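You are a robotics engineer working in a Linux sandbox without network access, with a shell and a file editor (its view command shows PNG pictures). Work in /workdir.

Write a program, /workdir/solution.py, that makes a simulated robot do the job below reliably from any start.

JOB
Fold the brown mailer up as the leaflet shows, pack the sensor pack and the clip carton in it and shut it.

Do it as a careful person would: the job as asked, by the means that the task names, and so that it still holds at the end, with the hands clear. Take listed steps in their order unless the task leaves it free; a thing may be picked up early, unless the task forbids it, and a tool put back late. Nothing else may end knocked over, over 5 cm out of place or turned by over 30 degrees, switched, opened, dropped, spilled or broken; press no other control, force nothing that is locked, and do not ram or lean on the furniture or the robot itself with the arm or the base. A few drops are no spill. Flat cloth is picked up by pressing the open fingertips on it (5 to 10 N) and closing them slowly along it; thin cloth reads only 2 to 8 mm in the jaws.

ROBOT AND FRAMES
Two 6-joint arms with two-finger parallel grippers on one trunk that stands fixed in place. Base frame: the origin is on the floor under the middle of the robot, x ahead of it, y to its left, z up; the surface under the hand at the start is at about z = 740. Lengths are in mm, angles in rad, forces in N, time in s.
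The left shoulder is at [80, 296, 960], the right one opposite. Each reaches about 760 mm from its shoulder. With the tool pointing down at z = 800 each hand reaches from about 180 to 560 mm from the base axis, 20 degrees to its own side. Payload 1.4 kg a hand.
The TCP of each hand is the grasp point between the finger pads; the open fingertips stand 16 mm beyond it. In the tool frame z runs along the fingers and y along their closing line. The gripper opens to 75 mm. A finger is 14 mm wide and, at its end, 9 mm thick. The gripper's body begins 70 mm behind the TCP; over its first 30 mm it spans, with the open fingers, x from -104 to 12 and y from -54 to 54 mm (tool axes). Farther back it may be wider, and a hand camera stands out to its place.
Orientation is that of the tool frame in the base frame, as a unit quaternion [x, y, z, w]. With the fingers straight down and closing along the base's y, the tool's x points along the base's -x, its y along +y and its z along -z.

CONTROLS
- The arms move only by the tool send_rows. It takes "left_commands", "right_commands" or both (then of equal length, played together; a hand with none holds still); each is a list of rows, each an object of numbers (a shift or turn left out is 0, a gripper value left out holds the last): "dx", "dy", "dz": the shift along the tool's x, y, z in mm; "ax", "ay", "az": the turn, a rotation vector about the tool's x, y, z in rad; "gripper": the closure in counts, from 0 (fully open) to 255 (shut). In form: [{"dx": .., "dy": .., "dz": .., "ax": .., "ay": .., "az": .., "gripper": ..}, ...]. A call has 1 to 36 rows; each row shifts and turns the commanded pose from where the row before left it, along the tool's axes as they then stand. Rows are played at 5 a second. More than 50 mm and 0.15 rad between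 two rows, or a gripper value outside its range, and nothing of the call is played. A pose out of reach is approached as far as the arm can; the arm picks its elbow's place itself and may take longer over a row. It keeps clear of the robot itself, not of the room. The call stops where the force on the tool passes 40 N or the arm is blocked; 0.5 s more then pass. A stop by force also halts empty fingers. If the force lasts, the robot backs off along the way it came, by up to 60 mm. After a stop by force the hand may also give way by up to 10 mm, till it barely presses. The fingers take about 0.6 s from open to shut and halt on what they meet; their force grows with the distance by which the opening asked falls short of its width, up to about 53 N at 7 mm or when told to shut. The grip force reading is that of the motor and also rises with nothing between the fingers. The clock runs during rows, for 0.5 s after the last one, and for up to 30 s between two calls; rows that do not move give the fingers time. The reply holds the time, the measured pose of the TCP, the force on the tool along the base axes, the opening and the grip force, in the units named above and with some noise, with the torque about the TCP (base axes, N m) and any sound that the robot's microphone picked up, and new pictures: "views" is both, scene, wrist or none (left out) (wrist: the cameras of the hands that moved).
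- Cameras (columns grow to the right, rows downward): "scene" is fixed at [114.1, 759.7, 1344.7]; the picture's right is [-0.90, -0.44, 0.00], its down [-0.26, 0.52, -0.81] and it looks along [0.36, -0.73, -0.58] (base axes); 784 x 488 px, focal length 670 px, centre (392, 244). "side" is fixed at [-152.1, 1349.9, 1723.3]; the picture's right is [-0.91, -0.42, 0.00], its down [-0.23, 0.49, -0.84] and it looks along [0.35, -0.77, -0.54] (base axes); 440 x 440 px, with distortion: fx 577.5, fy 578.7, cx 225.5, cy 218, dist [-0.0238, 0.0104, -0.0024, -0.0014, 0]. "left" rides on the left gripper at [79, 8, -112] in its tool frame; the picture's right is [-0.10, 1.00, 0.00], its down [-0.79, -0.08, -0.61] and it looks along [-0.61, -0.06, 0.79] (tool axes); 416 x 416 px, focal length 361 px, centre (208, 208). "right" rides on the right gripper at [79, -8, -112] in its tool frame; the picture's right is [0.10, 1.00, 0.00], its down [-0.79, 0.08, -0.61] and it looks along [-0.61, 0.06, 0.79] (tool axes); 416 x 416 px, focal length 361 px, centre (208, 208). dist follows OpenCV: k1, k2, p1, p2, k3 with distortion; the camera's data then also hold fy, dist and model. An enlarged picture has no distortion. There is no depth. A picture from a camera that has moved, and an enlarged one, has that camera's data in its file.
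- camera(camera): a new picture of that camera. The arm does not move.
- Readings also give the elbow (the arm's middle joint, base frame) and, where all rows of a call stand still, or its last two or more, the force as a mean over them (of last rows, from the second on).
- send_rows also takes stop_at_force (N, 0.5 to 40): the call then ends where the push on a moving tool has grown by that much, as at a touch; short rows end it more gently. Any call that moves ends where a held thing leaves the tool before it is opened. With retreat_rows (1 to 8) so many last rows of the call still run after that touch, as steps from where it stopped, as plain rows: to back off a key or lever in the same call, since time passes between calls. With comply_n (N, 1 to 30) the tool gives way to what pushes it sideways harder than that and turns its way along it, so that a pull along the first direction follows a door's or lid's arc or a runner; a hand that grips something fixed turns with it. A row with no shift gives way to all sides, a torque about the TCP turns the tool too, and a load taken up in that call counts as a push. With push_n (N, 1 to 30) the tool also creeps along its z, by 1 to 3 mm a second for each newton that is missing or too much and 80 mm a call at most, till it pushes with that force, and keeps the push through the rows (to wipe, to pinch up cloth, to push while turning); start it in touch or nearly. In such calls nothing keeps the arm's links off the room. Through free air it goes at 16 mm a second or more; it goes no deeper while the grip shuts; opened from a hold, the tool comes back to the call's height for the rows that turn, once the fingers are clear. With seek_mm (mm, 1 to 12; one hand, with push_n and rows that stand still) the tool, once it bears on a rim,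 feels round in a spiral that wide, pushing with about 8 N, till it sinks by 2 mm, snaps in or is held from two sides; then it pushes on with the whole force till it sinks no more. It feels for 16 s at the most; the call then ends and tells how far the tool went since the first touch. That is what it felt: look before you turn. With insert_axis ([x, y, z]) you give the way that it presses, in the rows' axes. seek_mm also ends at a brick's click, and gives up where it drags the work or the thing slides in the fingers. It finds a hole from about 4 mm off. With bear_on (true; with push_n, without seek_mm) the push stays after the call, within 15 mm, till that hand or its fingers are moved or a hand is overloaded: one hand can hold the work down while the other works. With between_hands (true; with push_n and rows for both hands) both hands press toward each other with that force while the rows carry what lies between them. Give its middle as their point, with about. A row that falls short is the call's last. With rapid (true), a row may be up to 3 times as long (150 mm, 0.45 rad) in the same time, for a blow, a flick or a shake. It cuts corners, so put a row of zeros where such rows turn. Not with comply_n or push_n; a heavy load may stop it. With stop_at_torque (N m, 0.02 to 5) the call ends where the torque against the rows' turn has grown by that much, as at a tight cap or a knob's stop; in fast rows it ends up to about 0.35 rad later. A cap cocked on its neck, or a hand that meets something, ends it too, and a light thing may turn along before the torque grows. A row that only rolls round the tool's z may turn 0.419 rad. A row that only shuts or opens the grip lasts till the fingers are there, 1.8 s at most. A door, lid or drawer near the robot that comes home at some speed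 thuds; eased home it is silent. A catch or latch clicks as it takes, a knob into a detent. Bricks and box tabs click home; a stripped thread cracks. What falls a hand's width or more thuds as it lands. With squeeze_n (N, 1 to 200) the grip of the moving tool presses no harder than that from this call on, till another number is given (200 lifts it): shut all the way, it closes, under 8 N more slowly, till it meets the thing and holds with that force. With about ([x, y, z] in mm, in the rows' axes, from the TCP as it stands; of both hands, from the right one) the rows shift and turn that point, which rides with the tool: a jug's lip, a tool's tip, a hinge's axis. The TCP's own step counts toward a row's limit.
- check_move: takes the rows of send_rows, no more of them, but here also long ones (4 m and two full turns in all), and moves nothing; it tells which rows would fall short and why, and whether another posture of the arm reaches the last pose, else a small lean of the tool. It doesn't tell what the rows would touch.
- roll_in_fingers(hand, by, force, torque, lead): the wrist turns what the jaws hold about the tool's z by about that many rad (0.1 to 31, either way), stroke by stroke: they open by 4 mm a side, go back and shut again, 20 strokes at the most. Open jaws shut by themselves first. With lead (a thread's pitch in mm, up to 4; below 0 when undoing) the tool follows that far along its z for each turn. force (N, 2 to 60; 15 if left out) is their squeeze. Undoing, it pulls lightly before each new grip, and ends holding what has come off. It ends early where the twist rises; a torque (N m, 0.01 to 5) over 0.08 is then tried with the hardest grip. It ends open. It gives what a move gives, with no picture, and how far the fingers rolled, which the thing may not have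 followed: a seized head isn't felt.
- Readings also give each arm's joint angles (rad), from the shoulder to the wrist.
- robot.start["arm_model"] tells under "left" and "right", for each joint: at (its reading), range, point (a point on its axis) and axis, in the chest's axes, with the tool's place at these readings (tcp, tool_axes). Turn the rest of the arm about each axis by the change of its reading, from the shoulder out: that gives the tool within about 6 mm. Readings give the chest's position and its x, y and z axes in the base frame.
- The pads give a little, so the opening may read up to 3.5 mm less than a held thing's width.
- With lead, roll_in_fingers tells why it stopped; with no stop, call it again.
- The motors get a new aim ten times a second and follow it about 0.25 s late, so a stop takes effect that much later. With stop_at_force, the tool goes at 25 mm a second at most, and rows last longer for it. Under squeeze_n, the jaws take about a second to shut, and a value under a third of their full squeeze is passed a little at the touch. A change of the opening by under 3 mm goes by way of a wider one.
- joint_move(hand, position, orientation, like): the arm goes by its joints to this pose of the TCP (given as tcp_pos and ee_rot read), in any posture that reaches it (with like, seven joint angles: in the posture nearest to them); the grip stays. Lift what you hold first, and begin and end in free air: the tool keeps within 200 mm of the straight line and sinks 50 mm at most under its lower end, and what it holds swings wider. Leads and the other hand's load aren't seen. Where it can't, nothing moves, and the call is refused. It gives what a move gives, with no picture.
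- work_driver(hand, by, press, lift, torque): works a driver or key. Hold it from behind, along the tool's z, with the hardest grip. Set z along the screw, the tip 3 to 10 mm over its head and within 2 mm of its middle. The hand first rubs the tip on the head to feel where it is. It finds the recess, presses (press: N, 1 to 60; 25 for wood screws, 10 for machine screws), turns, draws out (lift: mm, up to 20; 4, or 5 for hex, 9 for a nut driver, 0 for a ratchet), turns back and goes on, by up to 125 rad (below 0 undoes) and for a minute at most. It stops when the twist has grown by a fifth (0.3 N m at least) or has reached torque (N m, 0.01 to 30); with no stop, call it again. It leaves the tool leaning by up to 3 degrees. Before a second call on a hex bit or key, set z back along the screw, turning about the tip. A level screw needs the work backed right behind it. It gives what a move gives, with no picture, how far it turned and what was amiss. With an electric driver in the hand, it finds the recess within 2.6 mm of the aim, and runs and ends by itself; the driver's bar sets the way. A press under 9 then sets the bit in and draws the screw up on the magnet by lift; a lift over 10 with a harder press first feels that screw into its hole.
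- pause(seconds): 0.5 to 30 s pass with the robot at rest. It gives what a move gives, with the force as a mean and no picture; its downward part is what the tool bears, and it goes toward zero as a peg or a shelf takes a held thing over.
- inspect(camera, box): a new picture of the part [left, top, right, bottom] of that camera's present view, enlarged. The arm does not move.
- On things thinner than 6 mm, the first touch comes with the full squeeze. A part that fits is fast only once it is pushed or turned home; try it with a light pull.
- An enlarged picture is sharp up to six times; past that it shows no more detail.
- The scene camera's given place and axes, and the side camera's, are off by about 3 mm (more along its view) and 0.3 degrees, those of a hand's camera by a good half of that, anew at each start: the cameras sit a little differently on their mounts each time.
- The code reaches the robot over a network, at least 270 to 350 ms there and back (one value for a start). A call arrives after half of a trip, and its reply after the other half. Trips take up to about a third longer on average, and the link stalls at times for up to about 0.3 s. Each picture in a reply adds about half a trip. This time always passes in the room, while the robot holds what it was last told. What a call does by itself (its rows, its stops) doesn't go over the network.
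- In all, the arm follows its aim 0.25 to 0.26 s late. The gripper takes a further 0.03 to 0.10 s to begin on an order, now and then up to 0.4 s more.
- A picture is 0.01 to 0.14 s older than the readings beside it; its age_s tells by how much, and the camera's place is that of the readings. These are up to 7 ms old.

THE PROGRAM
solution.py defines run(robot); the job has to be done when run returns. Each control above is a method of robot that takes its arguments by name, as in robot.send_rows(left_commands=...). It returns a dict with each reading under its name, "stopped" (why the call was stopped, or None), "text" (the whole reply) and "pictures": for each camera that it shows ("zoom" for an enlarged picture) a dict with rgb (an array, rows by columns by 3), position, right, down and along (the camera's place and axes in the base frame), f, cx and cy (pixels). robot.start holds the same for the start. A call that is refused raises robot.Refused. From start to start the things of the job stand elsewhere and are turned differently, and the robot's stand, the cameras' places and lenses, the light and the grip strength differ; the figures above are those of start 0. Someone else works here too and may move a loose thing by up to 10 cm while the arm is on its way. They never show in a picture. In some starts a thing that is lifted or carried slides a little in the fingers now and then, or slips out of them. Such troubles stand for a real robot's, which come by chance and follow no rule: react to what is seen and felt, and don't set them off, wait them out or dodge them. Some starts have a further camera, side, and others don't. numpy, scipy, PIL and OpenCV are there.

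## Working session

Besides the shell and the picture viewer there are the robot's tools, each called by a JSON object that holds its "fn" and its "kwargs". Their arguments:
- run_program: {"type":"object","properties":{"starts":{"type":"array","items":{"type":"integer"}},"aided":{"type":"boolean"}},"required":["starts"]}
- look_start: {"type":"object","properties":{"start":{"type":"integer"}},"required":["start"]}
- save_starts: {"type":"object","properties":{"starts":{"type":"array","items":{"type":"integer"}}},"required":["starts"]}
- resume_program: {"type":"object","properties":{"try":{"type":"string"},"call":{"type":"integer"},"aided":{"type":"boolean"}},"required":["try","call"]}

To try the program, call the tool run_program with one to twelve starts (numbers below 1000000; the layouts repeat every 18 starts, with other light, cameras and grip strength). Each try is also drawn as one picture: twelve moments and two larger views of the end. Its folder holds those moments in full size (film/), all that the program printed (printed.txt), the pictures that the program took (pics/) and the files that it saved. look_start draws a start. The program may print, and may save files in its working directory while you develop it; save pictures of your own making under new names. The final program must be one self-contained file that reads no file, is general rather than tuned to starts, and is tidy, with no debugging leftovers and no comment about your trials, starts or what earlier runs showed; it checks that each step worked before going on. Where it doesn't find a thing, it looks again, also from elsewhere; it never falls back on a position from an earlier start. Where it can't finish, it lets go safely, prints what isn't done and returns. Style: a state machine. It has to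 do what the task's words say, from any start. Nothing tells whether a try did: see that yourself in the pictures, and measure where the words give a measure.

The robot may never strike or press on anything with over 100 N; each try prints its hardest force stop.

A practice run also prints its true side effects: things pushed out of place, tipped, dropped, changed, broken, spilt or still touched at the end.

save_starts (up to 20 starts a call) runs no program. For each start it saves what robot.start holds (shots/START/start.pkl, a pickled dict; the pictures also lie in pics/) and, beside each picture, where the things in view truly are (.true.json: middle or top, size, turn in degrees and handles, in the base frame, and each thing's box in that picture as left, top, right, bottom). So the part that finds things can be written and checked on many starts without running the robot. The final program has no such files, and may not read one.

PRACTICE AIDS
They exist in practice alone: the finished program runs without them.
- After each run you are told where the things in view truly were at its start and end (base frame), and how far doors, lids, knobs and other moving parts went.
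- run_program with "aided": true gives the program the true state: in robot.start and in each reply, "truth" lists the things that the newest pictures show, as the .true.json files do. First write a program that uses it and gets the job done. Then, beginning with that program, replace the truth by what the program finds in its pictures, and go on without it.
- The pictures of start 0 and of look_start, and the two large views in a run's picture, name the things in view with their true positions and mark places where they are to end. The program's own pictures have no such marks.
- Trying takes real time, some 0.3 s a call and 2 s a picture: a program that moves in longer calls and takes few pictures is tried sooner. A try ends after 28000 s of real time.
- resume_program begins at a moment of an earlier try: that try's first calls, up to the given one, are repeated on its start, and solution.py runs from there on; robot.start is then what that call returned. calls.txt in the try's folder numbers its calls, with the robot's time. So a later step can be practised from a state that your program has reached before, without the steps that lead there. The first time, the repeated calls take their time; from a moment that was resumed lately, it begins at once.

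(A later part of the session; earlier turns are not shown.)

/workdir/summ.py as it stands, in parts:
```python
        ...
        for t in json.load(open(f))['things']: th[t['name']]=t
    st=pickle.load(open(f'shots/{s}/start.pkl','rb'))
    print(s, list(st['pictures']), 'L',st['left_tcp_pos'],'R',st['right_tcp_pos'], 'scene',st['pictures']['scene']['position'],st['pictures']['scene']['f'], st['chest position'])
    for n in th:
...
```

View /workdir/v/scenes0.png

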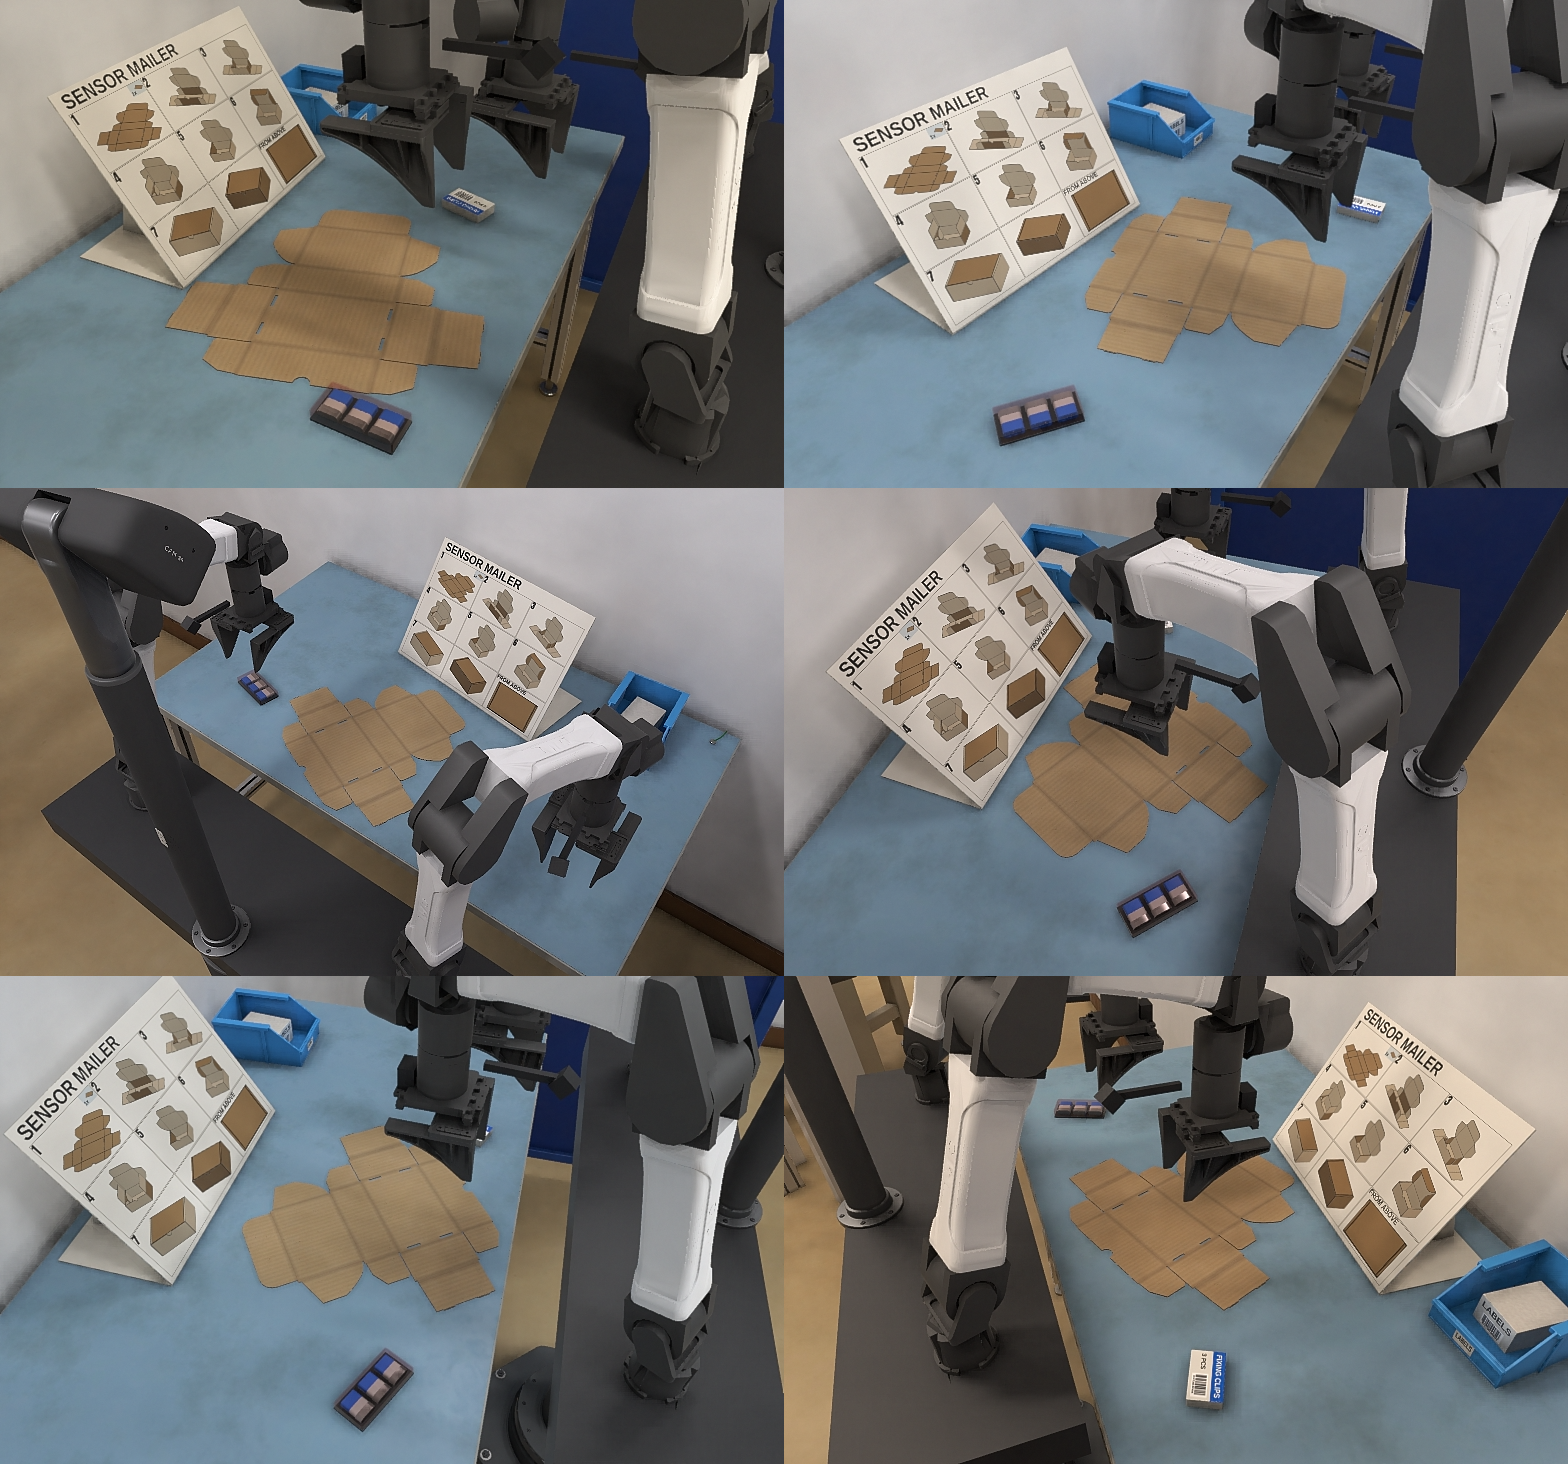

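View /workdir/v/scenes1.png

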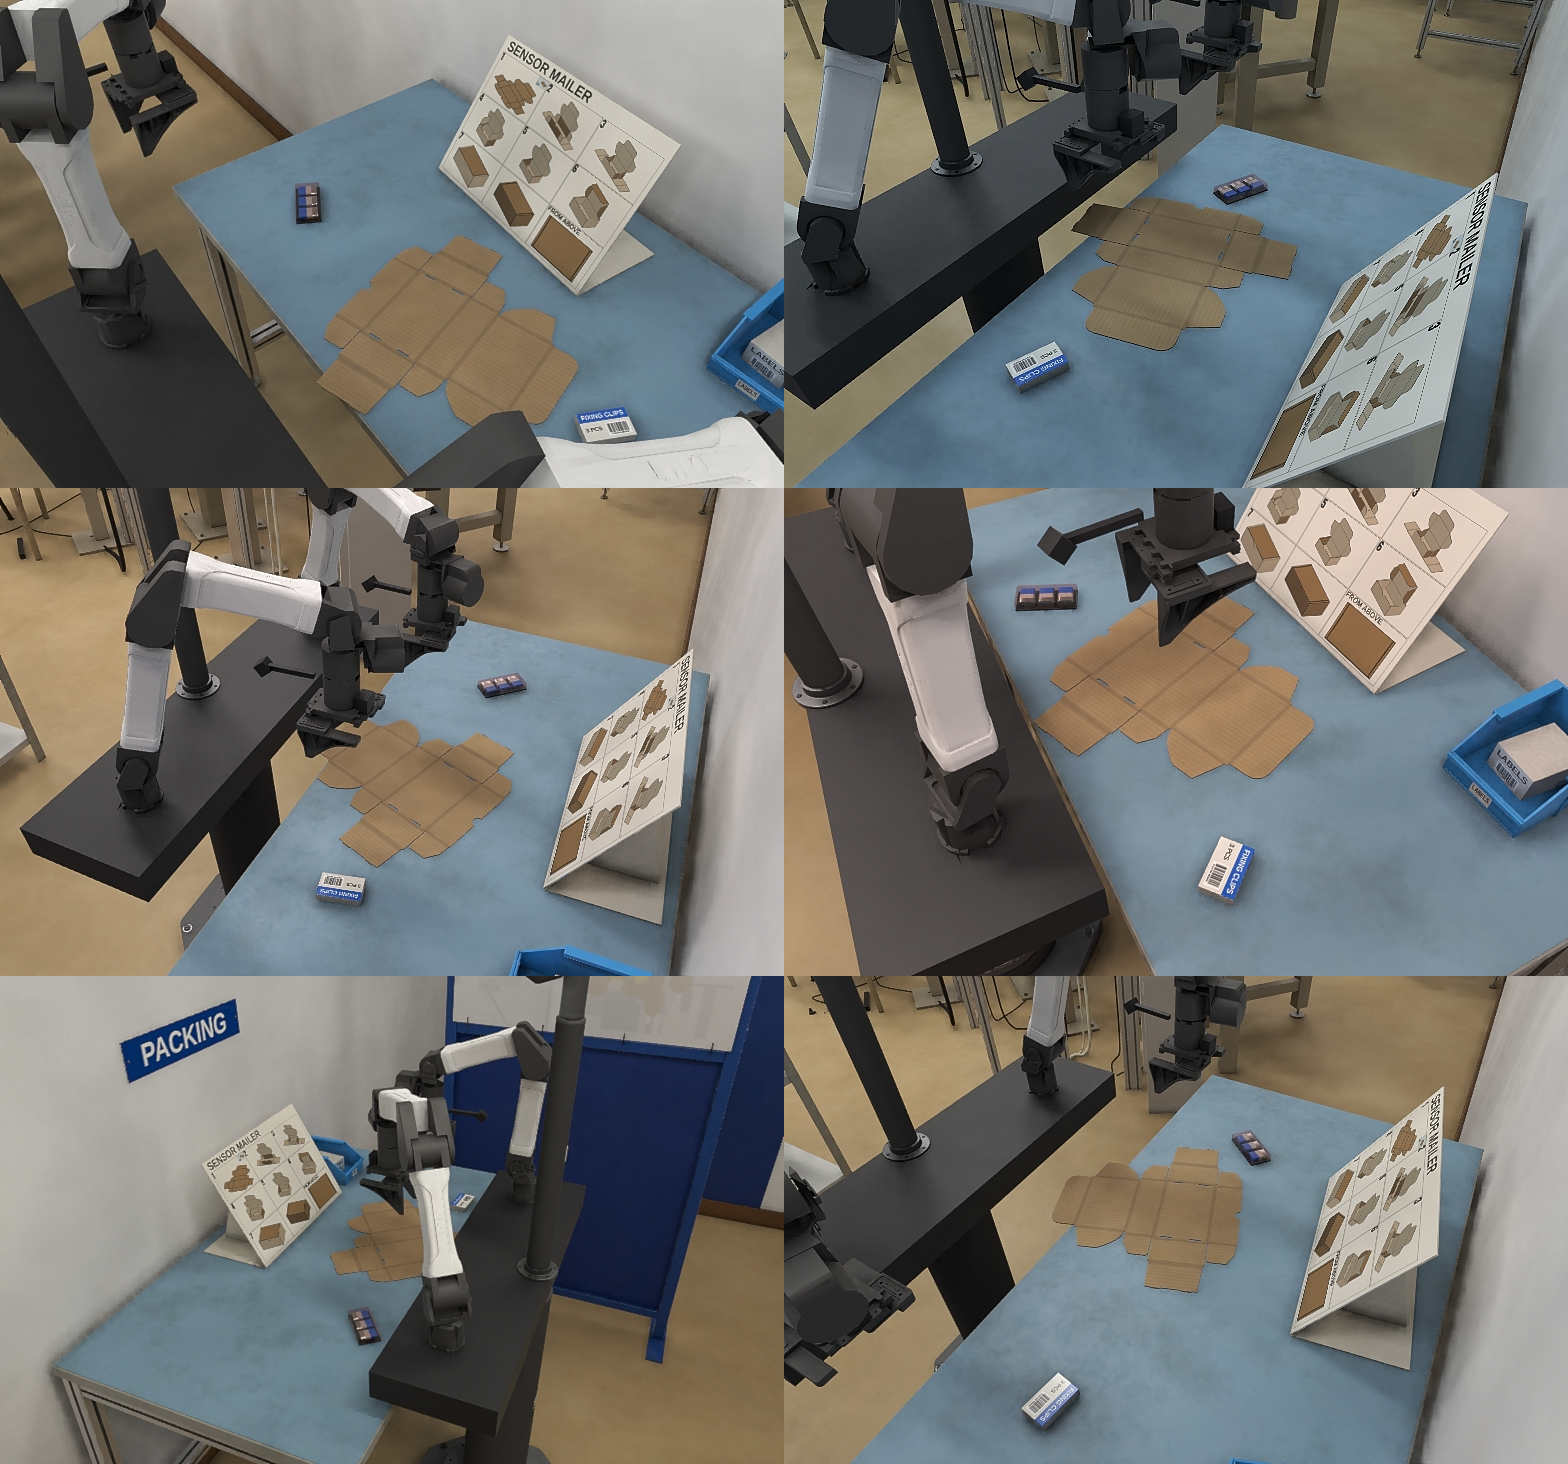

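View /workdir/v/scenes2.png

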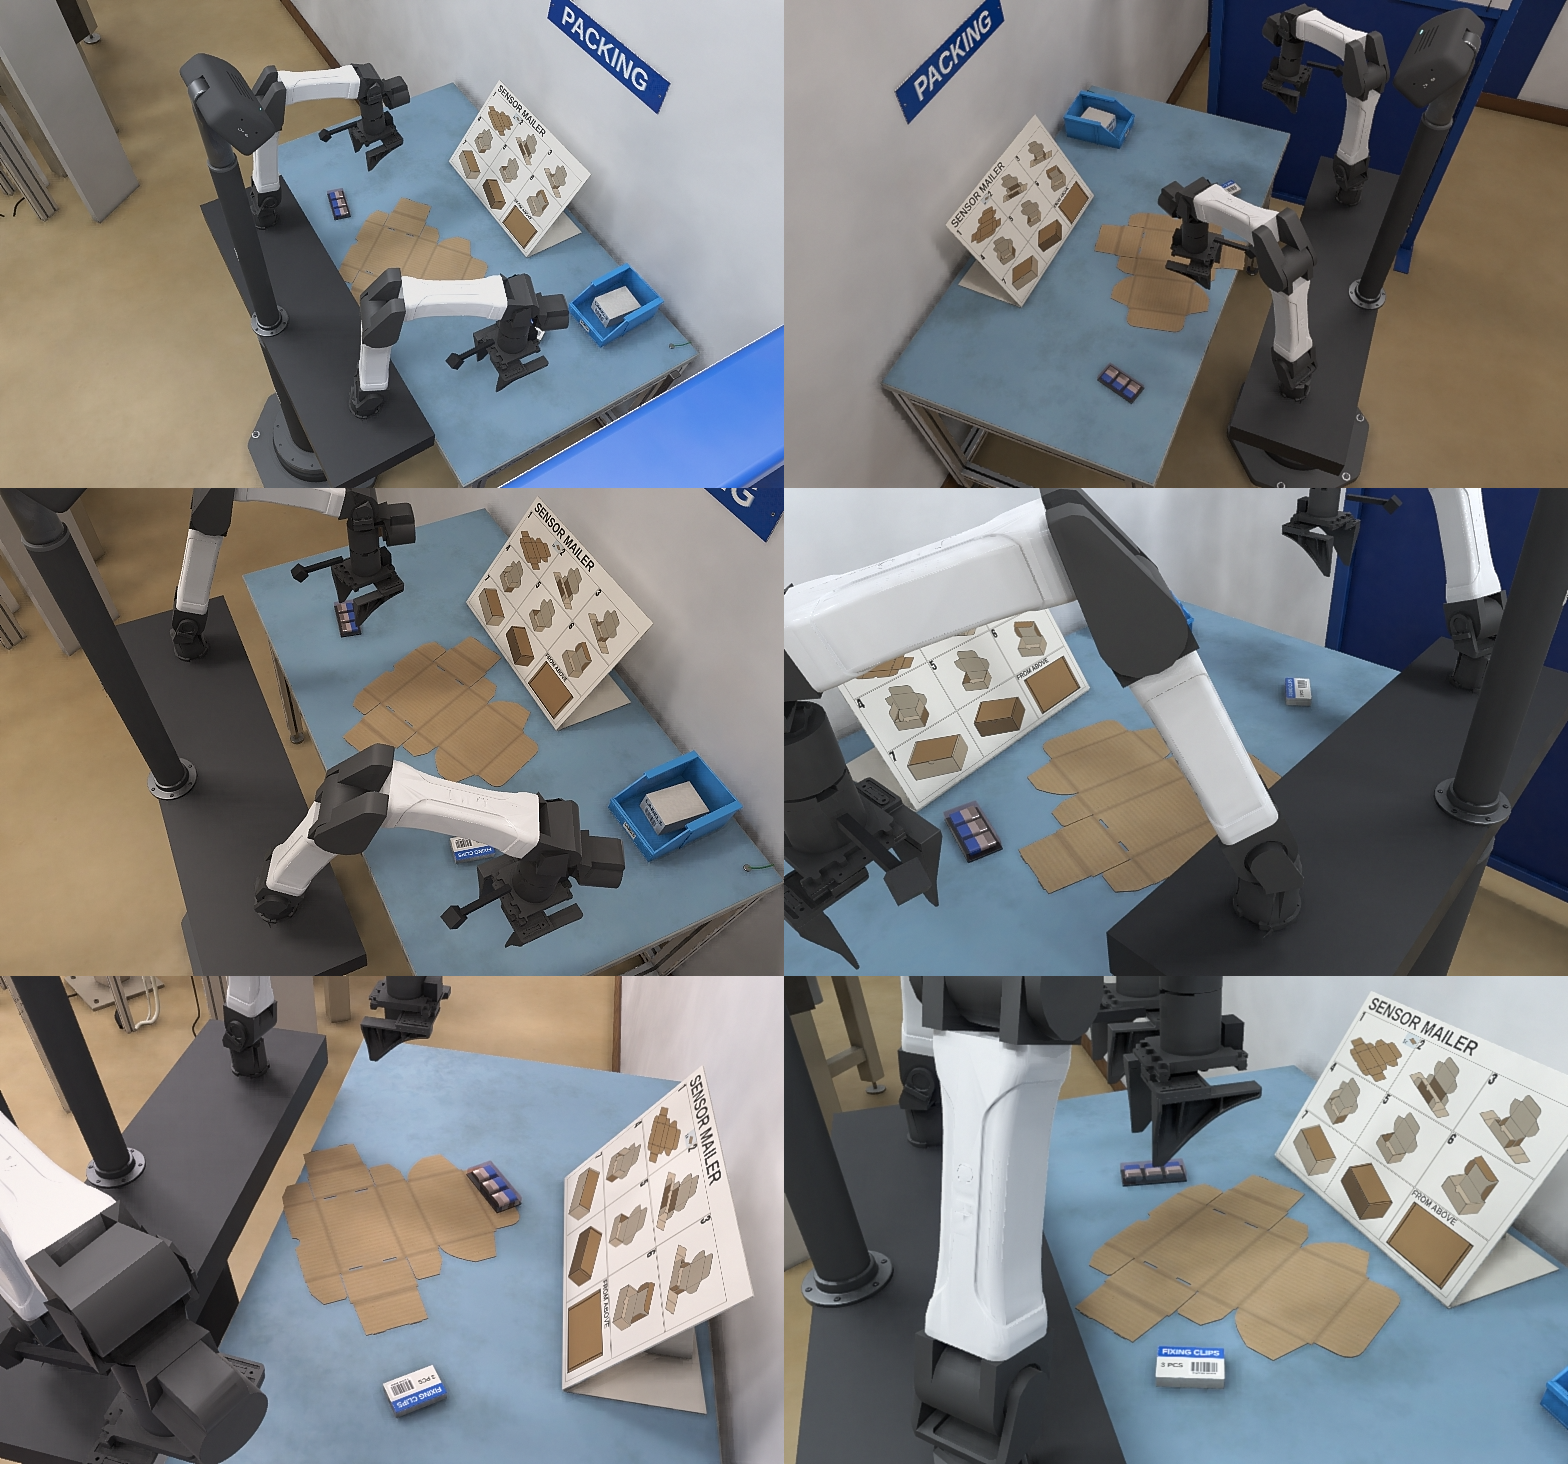

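```bash
cd /workdir; cat > solution.py <<'E'
import json
def run(robot):
    print(json.dumps(robot.start.get('truth'),indent=0)[:200])
    robot.inspect(camera='scene',box=[480,10,784,330])
    robot.inspect(camera='scene',box=[550,40,730,160])
    robot.inspect(camera='scene',box=[500,90,680,210])
    robot.inspect(camera='scene',box=[620,90,784,260])
    robot.inspect(camera='scene',box=[490,140,700,310])
    robot.inspect(camera='scene',box=[290,180,630,400])
    robot.inspect(camera='scene',box=[290,30,500,200])
E
```

```text
(no output)
```

{"fn": "run_program", "kwargs": {"starts": [17], "aided": true}}

```text
start 17: the program ran to its end; ended at 4 s after 7 calls; force stops 0; side effects: none; picture: runs/002_start17/film.png
truly, at the start (base frame, mm): brown mailer middle [387.0, 68.0, 741.0], turned -149.0 degrees; sensor pack middle [382.0, 270.0, 748.0], turned -12.0 degrees; brown mailer inside top [389.0, 65.0, 742.0], turned -149.0 degrees; clip carton middle [284.0, -147.0, 748.0], turned -23.0 degrees; brown mailer front wall middle [344.0, 138.0, 741.0], turned to 0.0 degrees (shut 90.0, open 0.0); brown mailer right inner wall middle [236.0, -24.0, 741.0], turned to 0.0 degrees (shut 90.0, open 0.0); brown mailer right wall top middle [262.0, -8.0, 741.0], turned to 0.0 degrees (shut 90.0, open 0.0); brown mailer right front ear middle [254.0, 82.0, 741.0], turned to -0.0 degrees (shut 90.0, open 0.0); brown mailer right back ear middle [338.0, -56.0, 741.0], turned to 0.0 degrees (shut 90.0, open 0.0); brown mailer right outer wall middle [289.0, 8.0, 741.0], turned to -0.0 degrees (shut 90.0, open 0.0); brown mailer left front ear middle [436.0, 193.0, 741.0], turned to -0.0 degrees (shut 90.0, open 0.0); brown mailer right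 lid wing middle [389.0, -125.0, 741.0], turned to 0.0 degrees (shut 90.0, open 0.0); brown mailer back wall middle [430.0, -2.0, 741.0], turned to -0.0 degrees (shut 90.0, open 0.0); brown mailer left outer wall middle [485.0, 128.0, 741.0], turned to -0.0 degrees (shut 90.0, open 0.0); brown mailer lid middle [472.0, -72.0, 741.0], turned to -0.0 degrees (shut 90.0, open 0.0); brown mailer left wall top middle [512.0, 144.0, 741.0], turned to 0.0 degrees (shut 90.0, open 0.0)
truly, at the end (base frame, mm): brown mailer middle [387.0, 68.0, 741.0], turned -149.0 degrees; sensor pack middle [382.0, 270.0, 748.0], turned -12.0 degrees; brown mailer inside top [389.0, 65.0, 742.0], turned -149.0 degrees; clip carton middle [284.0, -147.0, 748.0], turned -23.0 degrees; brown mailer front wall middle [344.0, 138.0, 741.0], turned to 0.0 degrees (shut 90.0, open 0.0); brown mailer right inner wall middle [236.0, -24.0, 741.0], turned to 0.0 degrees (shut 90.0, open 0.0); brown mailer right wall top middle [262.0, -8.0, 741.0], turned to 0.0 degrees (shut 90.0, open 0.0); brown mailer right front ear middle [254.0, 82.0, 741.0], turned to -0.0 degrees (shut 90.0, open 0.0); brown mailer right back ear middle [338.0, -56.0, 741.0], turned to 0.0 degrees (shut 90.0, open 0.0); brown mailer right outer wall middle [289.0, 8.0, 741.0], turned to -0.0 degrees (shut 90.0, open 0.0); brown mailer left front ear middle [436.0, 193.0, 741.0], turned to -0.0 degrees (shut 90.0, open 0.0); brown mailer right lid wing middle [389.0, -125.0, 741.0], turned to 0.0 degrees (shut 90.0, open 0.0); brown mailer back wall middle [430.0, -2.0, 741.0], turned to -0.0 degrees (shut 90.0, open 0.0); brown mailer left outer wall middle [485.0, 128.0, 741.0], turned to -0.0 degrees (shut 90.0, open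 0.0); brown mailer lid middle [472.0, -72.0, 741.0], turned to -0.0 degrees (shut 90.0, open 0.0); brown mailer left wall top middle [512.0, 144.0, 741.0], turned to 0.0 degrees (shut 90.0, open 0.0)
truly, parts that move: brown mailer front wall turns from 90 (shut) to 0 (open) degrees: 0 at the start, 0 to 0 on the way, 0 at the end; brown mailer right inner wall turns from 90 (shut) to 0 (open) degrees: 0 at the start, 0 to 0 on the way, 0 at the end; brown mailer right wall top turns from 90 (shut) to 0 (open) degrees: 0 at the start, 0 to 0 on the way, 0 at the end; brown mailer right front ear turns from 90 (shut) to 0 (open) degrees: -0 at the start, -0 to -0 on the way, -0 at the end; brown mailer right back ear turns from 90 (shut) to 0 (open) degrees: 0 at the start, 0 to 0 on the way, 0 at the end; brown mailer right outer wall turns from 90 (shut) to 0 (open) degrees: -0 at the start, -0 to -0 on the way, -0 at the end; brown mailer left front ear turns from 90 (shut) to 0 (open) degrees: -0 at the start, -0 to -0 on the way, -0 at the end; brown mailer right lid wing turns from 90 (shut) to 0 (open) degrees: 0 at the start, 0 to 0 on the way, 0 at the end
[
{
"name": "brown mailer",
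"centre": [
387.0,
68.0,
741.0
],
"size": [
171.0,
107.0,
2.0
],
"yaw": -149.0,
"tilt": 0,
"foot_top_z": [
740.0,
742.0
]
},
{
"name": "sensor pack",
"centre": [
382.0,
270
```

```bash
cd /workdir; ls -R runs/002_start17; cat runs/002_start17/calls.txt; python3 -c "
from PIL import Image
import glob
for f in sorted(glob.glob('runs/002_start17/pics/*.png')): print(f,Image.open(f).size)"
```

```text
runs/002_start17:
calls.txt
film
film.png
pics
printed.txt
solution.py

runs/002_start17/film:
00_0s.png
01_0s.png
02_0s.png
03_0s.png
04_0s.png
05_0s.png
06_4s.png
07_4s.png
08_4s.png
09_4s.png
10_4s.png
11_4s.png

runs/002_start17/pics:
000_left.json
000_left.png
000_right.json
000_right.png
000_scene.json
000_scene.png
000_side.json
000_side.png
001_zoom.json
001_zoom.png
002_zoom.json
002_zoom.png
003_zoom.json
003_zoom.png
004_zoom.json
004_zoom.png
005_zoom.json
005_zoom.png
006_zoom.json
006_zoom.png
007_zoom.json
007_zoom.png
1 0.2 s inspect
2 0.7 s inspect
3 1.2 s inspect
4 1.8 s inspect
5 2.3 s inspect
6 2.8 s inspect
7 3.3 s inspect
runs/002_start17/pics/000_left.png (416, 416)
runs/002_start17/pics/000_right.png (416, 416)
runs/002_start17/pics/000_scene.png (784, 488)
runs/002_start17/pics/000_side.png (440, 440)
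runs/002_start17/pics/001_zoom.png (784, 488)
runs/002_start17/pics/002_zoom.png (784, 488)
runs/002_start17/pics/003_zoom.png (784, 488)
runs/002_start17/pics/004_zoom.png (784, 488)
runs/002_start17/pics/005_zoom.png (784, 488)
runs/002_start17/pics/006_zoom.png (784, 488)
runs/002_start17/pics/007_zoom.png (784, 488)
```

```bash
cd /workdir; python3 -c "
from PIL import Image
W=Image.new('RGB',(784*2,488*3))
for i,k in enumerate([2,3,4,5,6,7]): W.paste(Image.open(f'runs/002_start17/pics/00{k}_zoom.png'),((i%2)*784,(i//2)*488))
W.save('v/a.png')"
```

```text
(no output)
```

View /workdir/v/a.png

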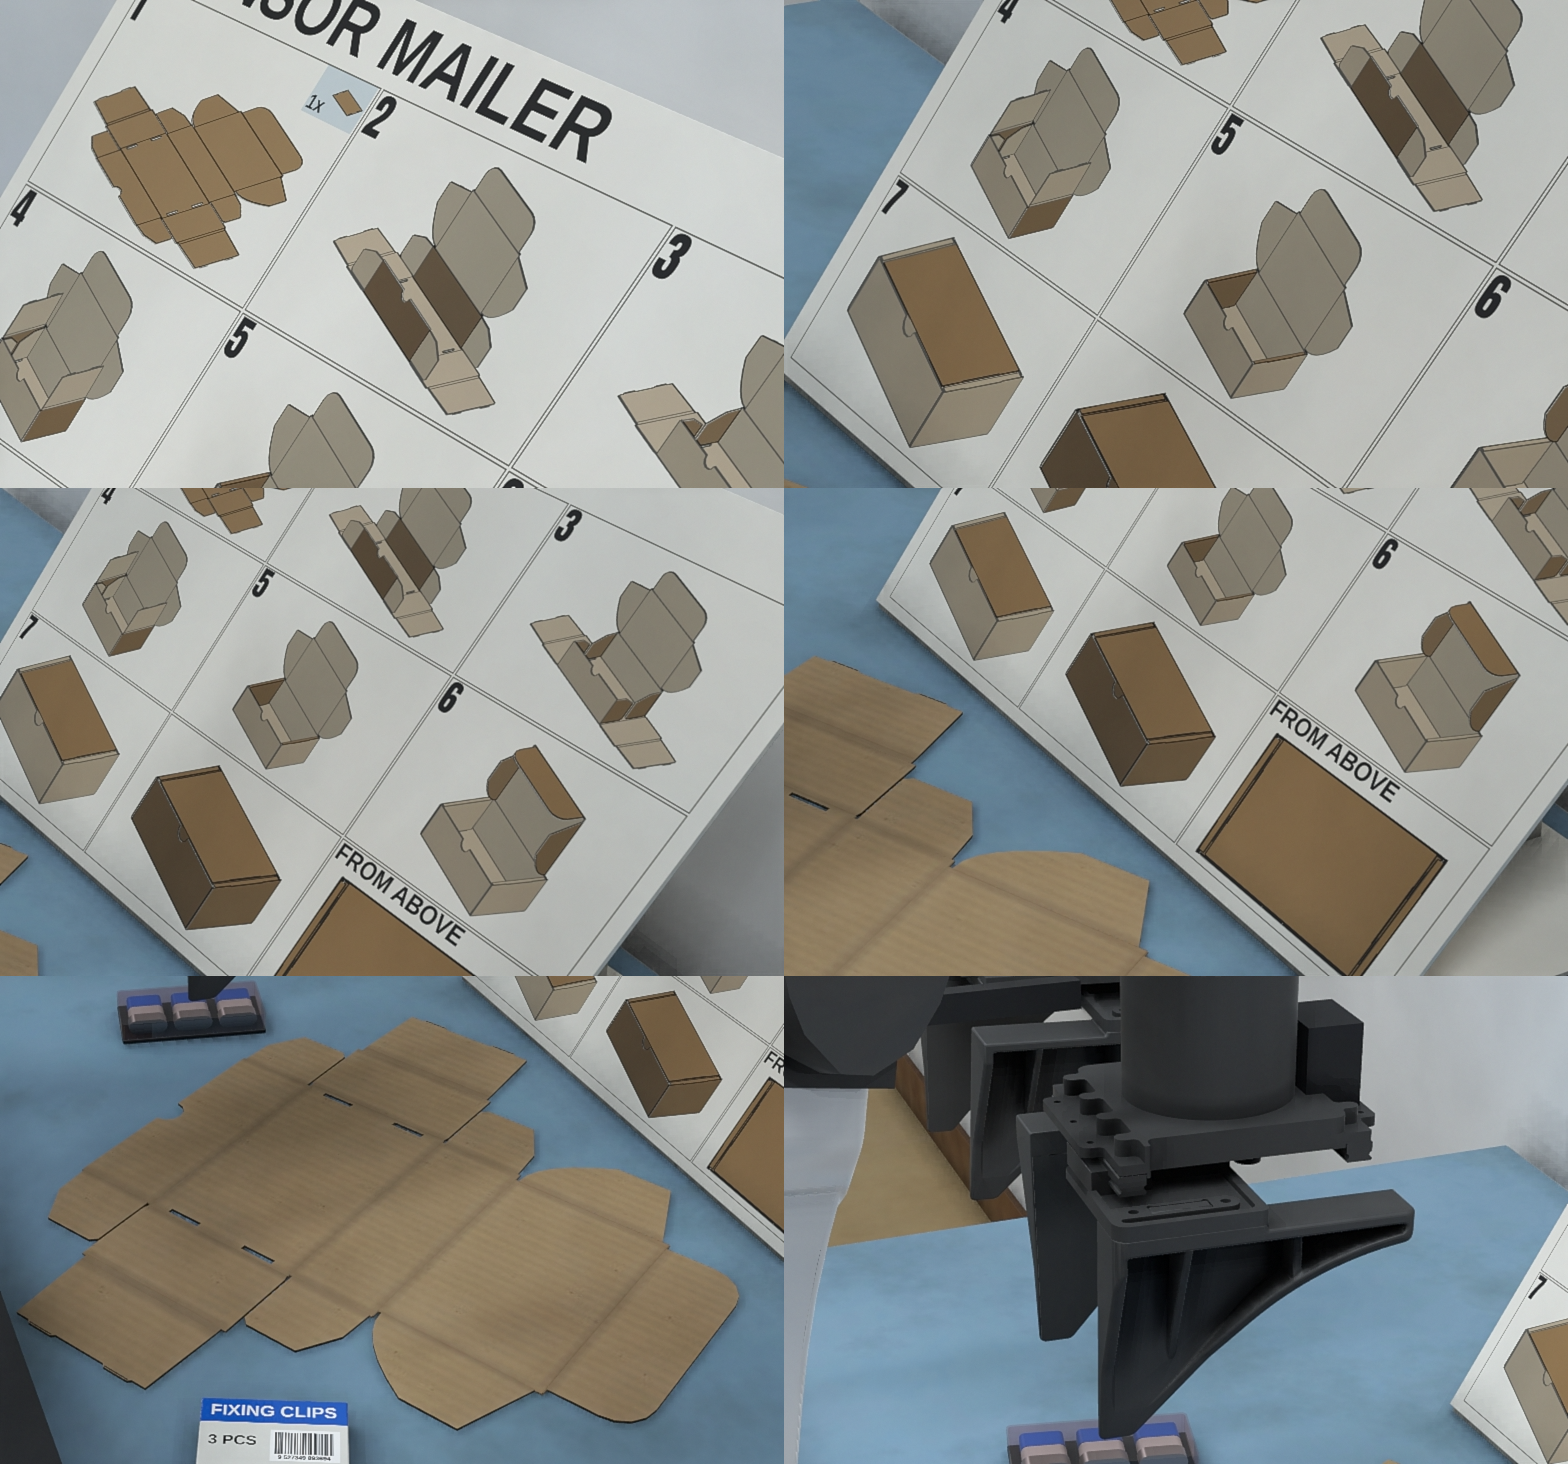

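```bash
cd /workdir; pip list 2>/dev/null | head -40; which gcc g++ cc; cat > geo.py <<'E'
import json,glob,pickle,numpy as np,collections
acc=collections.defaultdict(list)
for s in range(18):
    th={}
    for f in glob.glob(f'shots/{s}/pics/*.true.json'):
        for t in json.load(open(f))['things']: th[t['name']]=t
    m=th['brown mailer']; c=np.array(m['centre'][:2])
    ys=[]
    if 'brown mailer lid' in th:
        d=np.array(th['brown mailer lid']['centre'][:2])-c; yaw=np.arctan2(d[1],d[0])-np.pi/2
    else: yaw=np.radians(m['yaw'])
    R=np.array([[np.cos(yaw),np.sin(yaw)],[-np.sin(yaw),np.cos(yaw)]])
    for n,t in th.items():
        if 'pivot' in t:
            acc[n].append(np.r_[R@(np.array(t['pivot'][:2])-c),R@(np.array(t['centre'][:2])-c),R@np.array(t['axis'][:2])])
for n in sorted(acc): print(n,len(acc[n]),np.round(np.mean(acc[n],0),1))
E
python3 geo.py
cat > ortho.py <<'E'
import pickle,numpy as np,cv2,json
def proj(p,P):
    d=P-np.array(p['position']); z=d@np.array(p['along'])
    return np.stack([p['cx']+p['f']*(d@np.array(p['right']))/z,p['cy']+p['f']*(d@np.array(p['down']))/z],-1)
tiles=[]
for s in range(18):
    st=pickle.load(open(f'shots/{s}/start.pkl','rb')); p=st['pictures']['scene']
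    X,Y=np.meshgrid(np.arange(900,100,-3.),np.arange(650,-650,-3.),indexing='ij')
    uv=proj(p,np.stack([X,Y,X*0+740],-1)).astype(np.float32)
    im=cv2.remap(p['rgb'],uv[...,0],uv[...,1],cv2.INTER_LINEAR)
    for x in range(200,900,100): cv2.line(im,(0,int((900-x)/3)),(im.shape[1],int((900-x)/3)),(255,255,0) if x==400 else (120,120,120),1)
    cv2.line(im,(216,0),(216,300),(255,255,0),1)
    cv2.putText(im,str(s),(5,20),0,.7,(255,0,0),2); tiles.append(im)
tiles+= [tiles[0]*0]*2
W=np.vstack([np.hstack(tiles[i*4:i*4+4]) for i in range(5)])
cv2.imwrite('v/a.png',W[...,::-1])
E
python3 ortho.py
```

```text
brown mailer back wall 15 [-0.2 53.4 -0.1 82.6  1.   0. ]
brown mailer front wall 14 [  0.  -53.6   0.  -82.2  -1.   -0. ]
brown mailer left back ear 14 [ -83.4   82.9 -107.    80.8   -0.     1. ]
brown mailer left front ear 13 [ -83.5  -83.  -106.8  -80.7    0.     1. ]
brown mailer left inner wall 11 [-1.487e+02 -0.000e+00 -1.772e+02  1.000e-01  0.000e+00  1.000e+00]
brown mailer left lid wing 12 [-77.7 162.9 -99.1 165.1  -0.    1. ]
brown mailer left outer wall 14 [ -85.8   -0.  -115.     0.2   -0.     1. ]
brown mailer left wall top 13 [-1.439e+02  1.000e-01 -1.463e+02 -1.000e-01 -0.000e+00  1.000e+00]
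brown mailer lid 13 [1.000e-01 1.114e+02 0.000e+00 1.638e+02 1.000e+00 0.000e+00]
brown mailer right back ear 14 [ 83.4  83.1 106.6  81.    0.   -1. ]
brown mailer right front ear 11 [ 83.3 -82.7 106.8 -80.7   0.   -1. ]
brown mailer right inner wall 8 [148.8   0.2 177.    0.3   0.   -1. ]
brown mailer right lid wing 11 [ 77.6 162.8  99.1 165.1  -0.   -1. ]
brown mailer right outer wall 14 [ 8.57e+01  1.00e-01  1.15e+02  1.00e-01  0.00e+00 -1.00e+00]
brown mailer right wall top 11 [ 1.437e+02  2.000e-01  1.462e+02  1.000e-01  0.000e+00 -1.000e+00]
brown mailer tuck flap 11 [  0.3 216.2   0.5 242.2   1.   -0. ]which: no gcc in (/usr/local/sbin:/usr/local/bin:/usr/sbin:/usr/bin:/sbin:/bin)
which: no g++ in (/usr/local/sbin:/usr/local/bin:/usr/sbin:/usr/bin:/sbin:/bin)
which: no cc in (/usr/local/sbin:/usr/local/bin:/usr/sbin:/usr/bin:/sbin:/bin)
```

View /workdir/v/a.png

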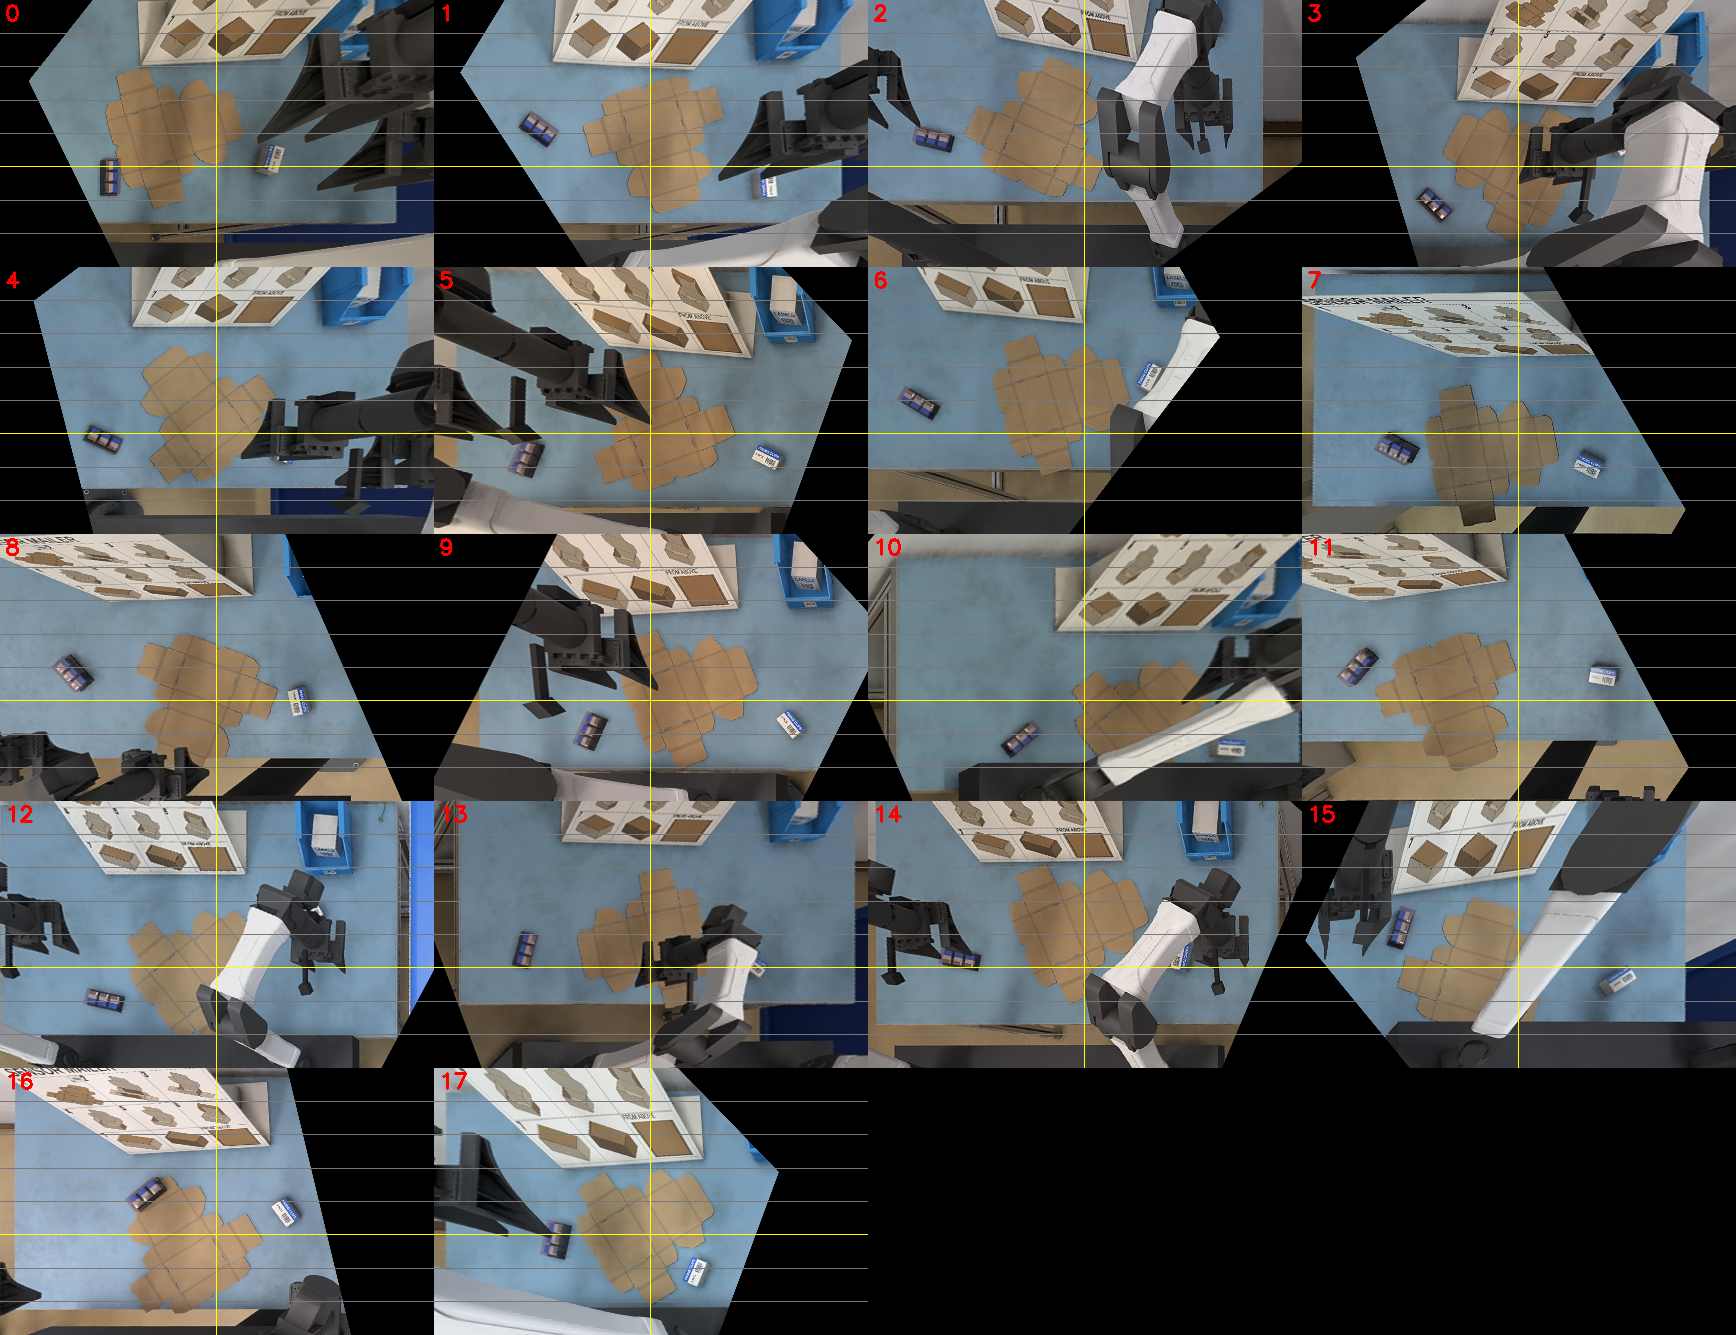

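```bash
cd /workdir; cat > rect.py <<'E'
import numpy as np,cv2,json
p=json.load(open('runs/002_start17/pics/006_zoom.json')); print(p)
im=cv2.imread('runs/002_start17/pics/006_zoom.png')
def proj(p,P):
    d=P-np.array(p['position']); z=d@np.array(p['along'])
    return np.stack([p['cx']+p['f']*(d@np.array(p['right']))/z,p['cy']+p['f']*(d@np.array(p['down']))/z],-1)
yaw=np.arctan2(-72-138,472-344)-np.pi/2; c=np.array([387,68])
S=3
Y,X=np.meshgrid(np.arange(285,-125,-1/S),np.arange(-220,220,1/S),indexing='ij')
P=np.stack([c[0]+X*np.cos(yaw)-Y*np.sin(yaw),c[1]+X*np.sin(yaw)+Y*np.cos(yaw),X*0+742],-1)
uv=proj(p,P).astype(np.float32)
o=cv2.remap(im,uv[...,0],uv[...,1],cv2.INTER_CUBIC)
for x in range(-200,201,50): cv2.line(o,((x+220)*S,0),((x+220)*S,12),(0,255,255),1); cv2.putText(o,str(x),((x+220)*S,24),0,.4,(0,255,255))
for y in range(-100,281,50): cv2.line(o,(0,(285-y)*S),(12,(285-y)*S),(0,255,255),1); cv2.putText(o,str(y),(14,(285-y)*S),0,.4,(0,255,255))
cv2.imwrite('v/a.png',o)
E
python3 rect.py; python3 -c "import scipy,cv2,numpy;print(scipy.__version__,cv2.__version__,numpy.__version__)"; python3 - <<'E'
import pickle,numpy as np
np.set_printoptions(precision=2,suppress=True)
for s in [0,5,8,17]:
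    st=pickle.load(open(f'/workdir/shots/{s}/start.pkl','rb'))
    for h in ['left','right']:
        m=st['arm_model'][h]; P=np.array(m['point']); A=np.array(m['axis'])
        # back to zero posture
        from scipy.spatial.transform import Rotation as Ro
        q=np.array(m['at']); q0=np.array([0,0,0,np.pi/2,np.pi/2,np.pi/2,0]); t=np.array(m['tcp']); T=np.array(m['tool_axes'])
        for j in [0,1,3,4,5,6]:
            R=Ro.from_rotvec(A[j]/np.linalg.norm(A[j])*(q0[j]-q[j])).as_matrix(); o=P[j].copy()
            P[j:]=(P[j:]-o)@R.T+o; A[j:]=A[j:]@R.T; t=R@(t-o)+o; T=T@R.T
        print(s,h,P[[0,1,3,4,5,6]].ravel(),A[[0,1,3,4,5,6]].ravel().round(),t,T.ravel())
E
```

```text
{'position': [90.1, -626.7, 1312.9], 'right': [0.9379, -0.3468, 0.0], 'down': [-0.199, -0.5382, -0.819], 'along': [0.284, 0.7681, -0.5738], 'f': 1487.0, 'cx': 241.2, 'cy': 142.0, 'age_s': 0.076}
1.16.1 4.12.0 2.3.5
0 left [ 60.   300.   -40.9   80.02 299.93   0.    80.04 299.94 264.04 325.
 299.92 323.97 364.49 300.02 249.96 324.97 299.99 214.67] [ 0.  0. -1. -0.  1. -0. -0.  1. -0. -0.  1. -0.  1.  0.  0. -0.  0.  1.] [281.05 300.01  83.71] [-1.  0. -0.  0.  1. -0.  0. -0. -1.]
0 right [  60.   -300.    -40.9    80.   -300.02    0.     80.03 -300.01  264.
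  324.96 -299.97  324.03  364.51 -299.98  250.    325.   -300.06  214.7 ] [ 0.  0.  1.  0.  1.  0.  0.  1.  0.  0.  1.  0. -1.  0. -0.  0.  0. -1.] [ 281.02 -300.05   83.72] [-1.  0. -0.  0.  1.  0.  0.  0. -1.]
5 left [ 60.   300.   -40.9   80.   299.99   0.    79.96 300.   263.97 324.93
 300.   323.99 364.49 300.   250.03 325.02 299.97 214.69] [ 0.  0. -1. -0.  1. -0. -0.  1. -0. -0.  1. -0.  1.  0.  0. -0. -0.  1.] [281.02 299.99  83.69] [-1. -0. -0. -0.  1.  0.  0.  0. -1.]
5 right [  60.   -300.    -40.9    79.99 -299.95   -0.     80.05 -300.    264.01
  325.03 -299.92  323.98  364.48 -300.02  249.93  325.01 -300.03  214.68] [ 0.  0.  1. -0.  1. -0. -0.  1. -0. -0.  1.  0. -1. -0.  0. -0. -0. -1.] [ 280.97 -300.01   83.66] [-1. -0.  0. -0.  1. -0. -0. -0. -1.]
8 left [ 60.   300.   -40.9   79.97 299.97   0.    80.04 299.98 263.98 325.
 300.   324.02 364.48 300.05 249.95 324.96 300.02 214.71] [ 0.  0. -1. -0.  1.  0. -0.  1.  0. -0.  1.  0.  1.  0. -0.  0. -0.  1.] [281.   300.03  83.69] [-1. -0.  0. -0.  1.  0. -0.  0. -1.]
8 right [  60.   -300.    -40.9    79.96 -299.97    0.     79.97 -300.01  264.03
  325.02 -299.99  323.97  364.57 -299.97  250.04  324.99 -299.98  214.67] [ 0.  0.  1. -0.  1.  0. -0.  1. -0. -0.  1.  0. -1. -0.  0. -0. -0. -1.] [ 280.98 -299.96   83.7 ] [-1.  0.  0.  0.  1. -0. -0. -0. -1.]
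17 left [ 60.   300.   -40.9   79.95 299.98   0.    80.05 299.95 264.02 325.
 300.01 323.96 364.54 299.97 249.95 324.99 299.99 214.66] [ 0.  0. -1.  0.  1. -0.  0.  1. -0.  0.  1.  0.  1. -0. -0.  0.  0.  1.] [281.01 299.99  83.72] [-1. -0.  0. -0.  1. -0. -0. -0. -1.]
17 right [  60.   -300.    -40.9    80.01 -299.97    0.     80.06 -299.98  263.99
  324.98 -300.01  324.04  364.56 -300.02  249.97  324.98 -300.01  214.74] [ 0.  0.  1.  0.  1.  0.  0.  1.  0.  0.  1. -0. -1.  0.  0.  0.  0. -1.] [ 280.98 -300.02   83.68] [-1.  0. -0.  0.  1.  0.  0.  0. -1.]
```

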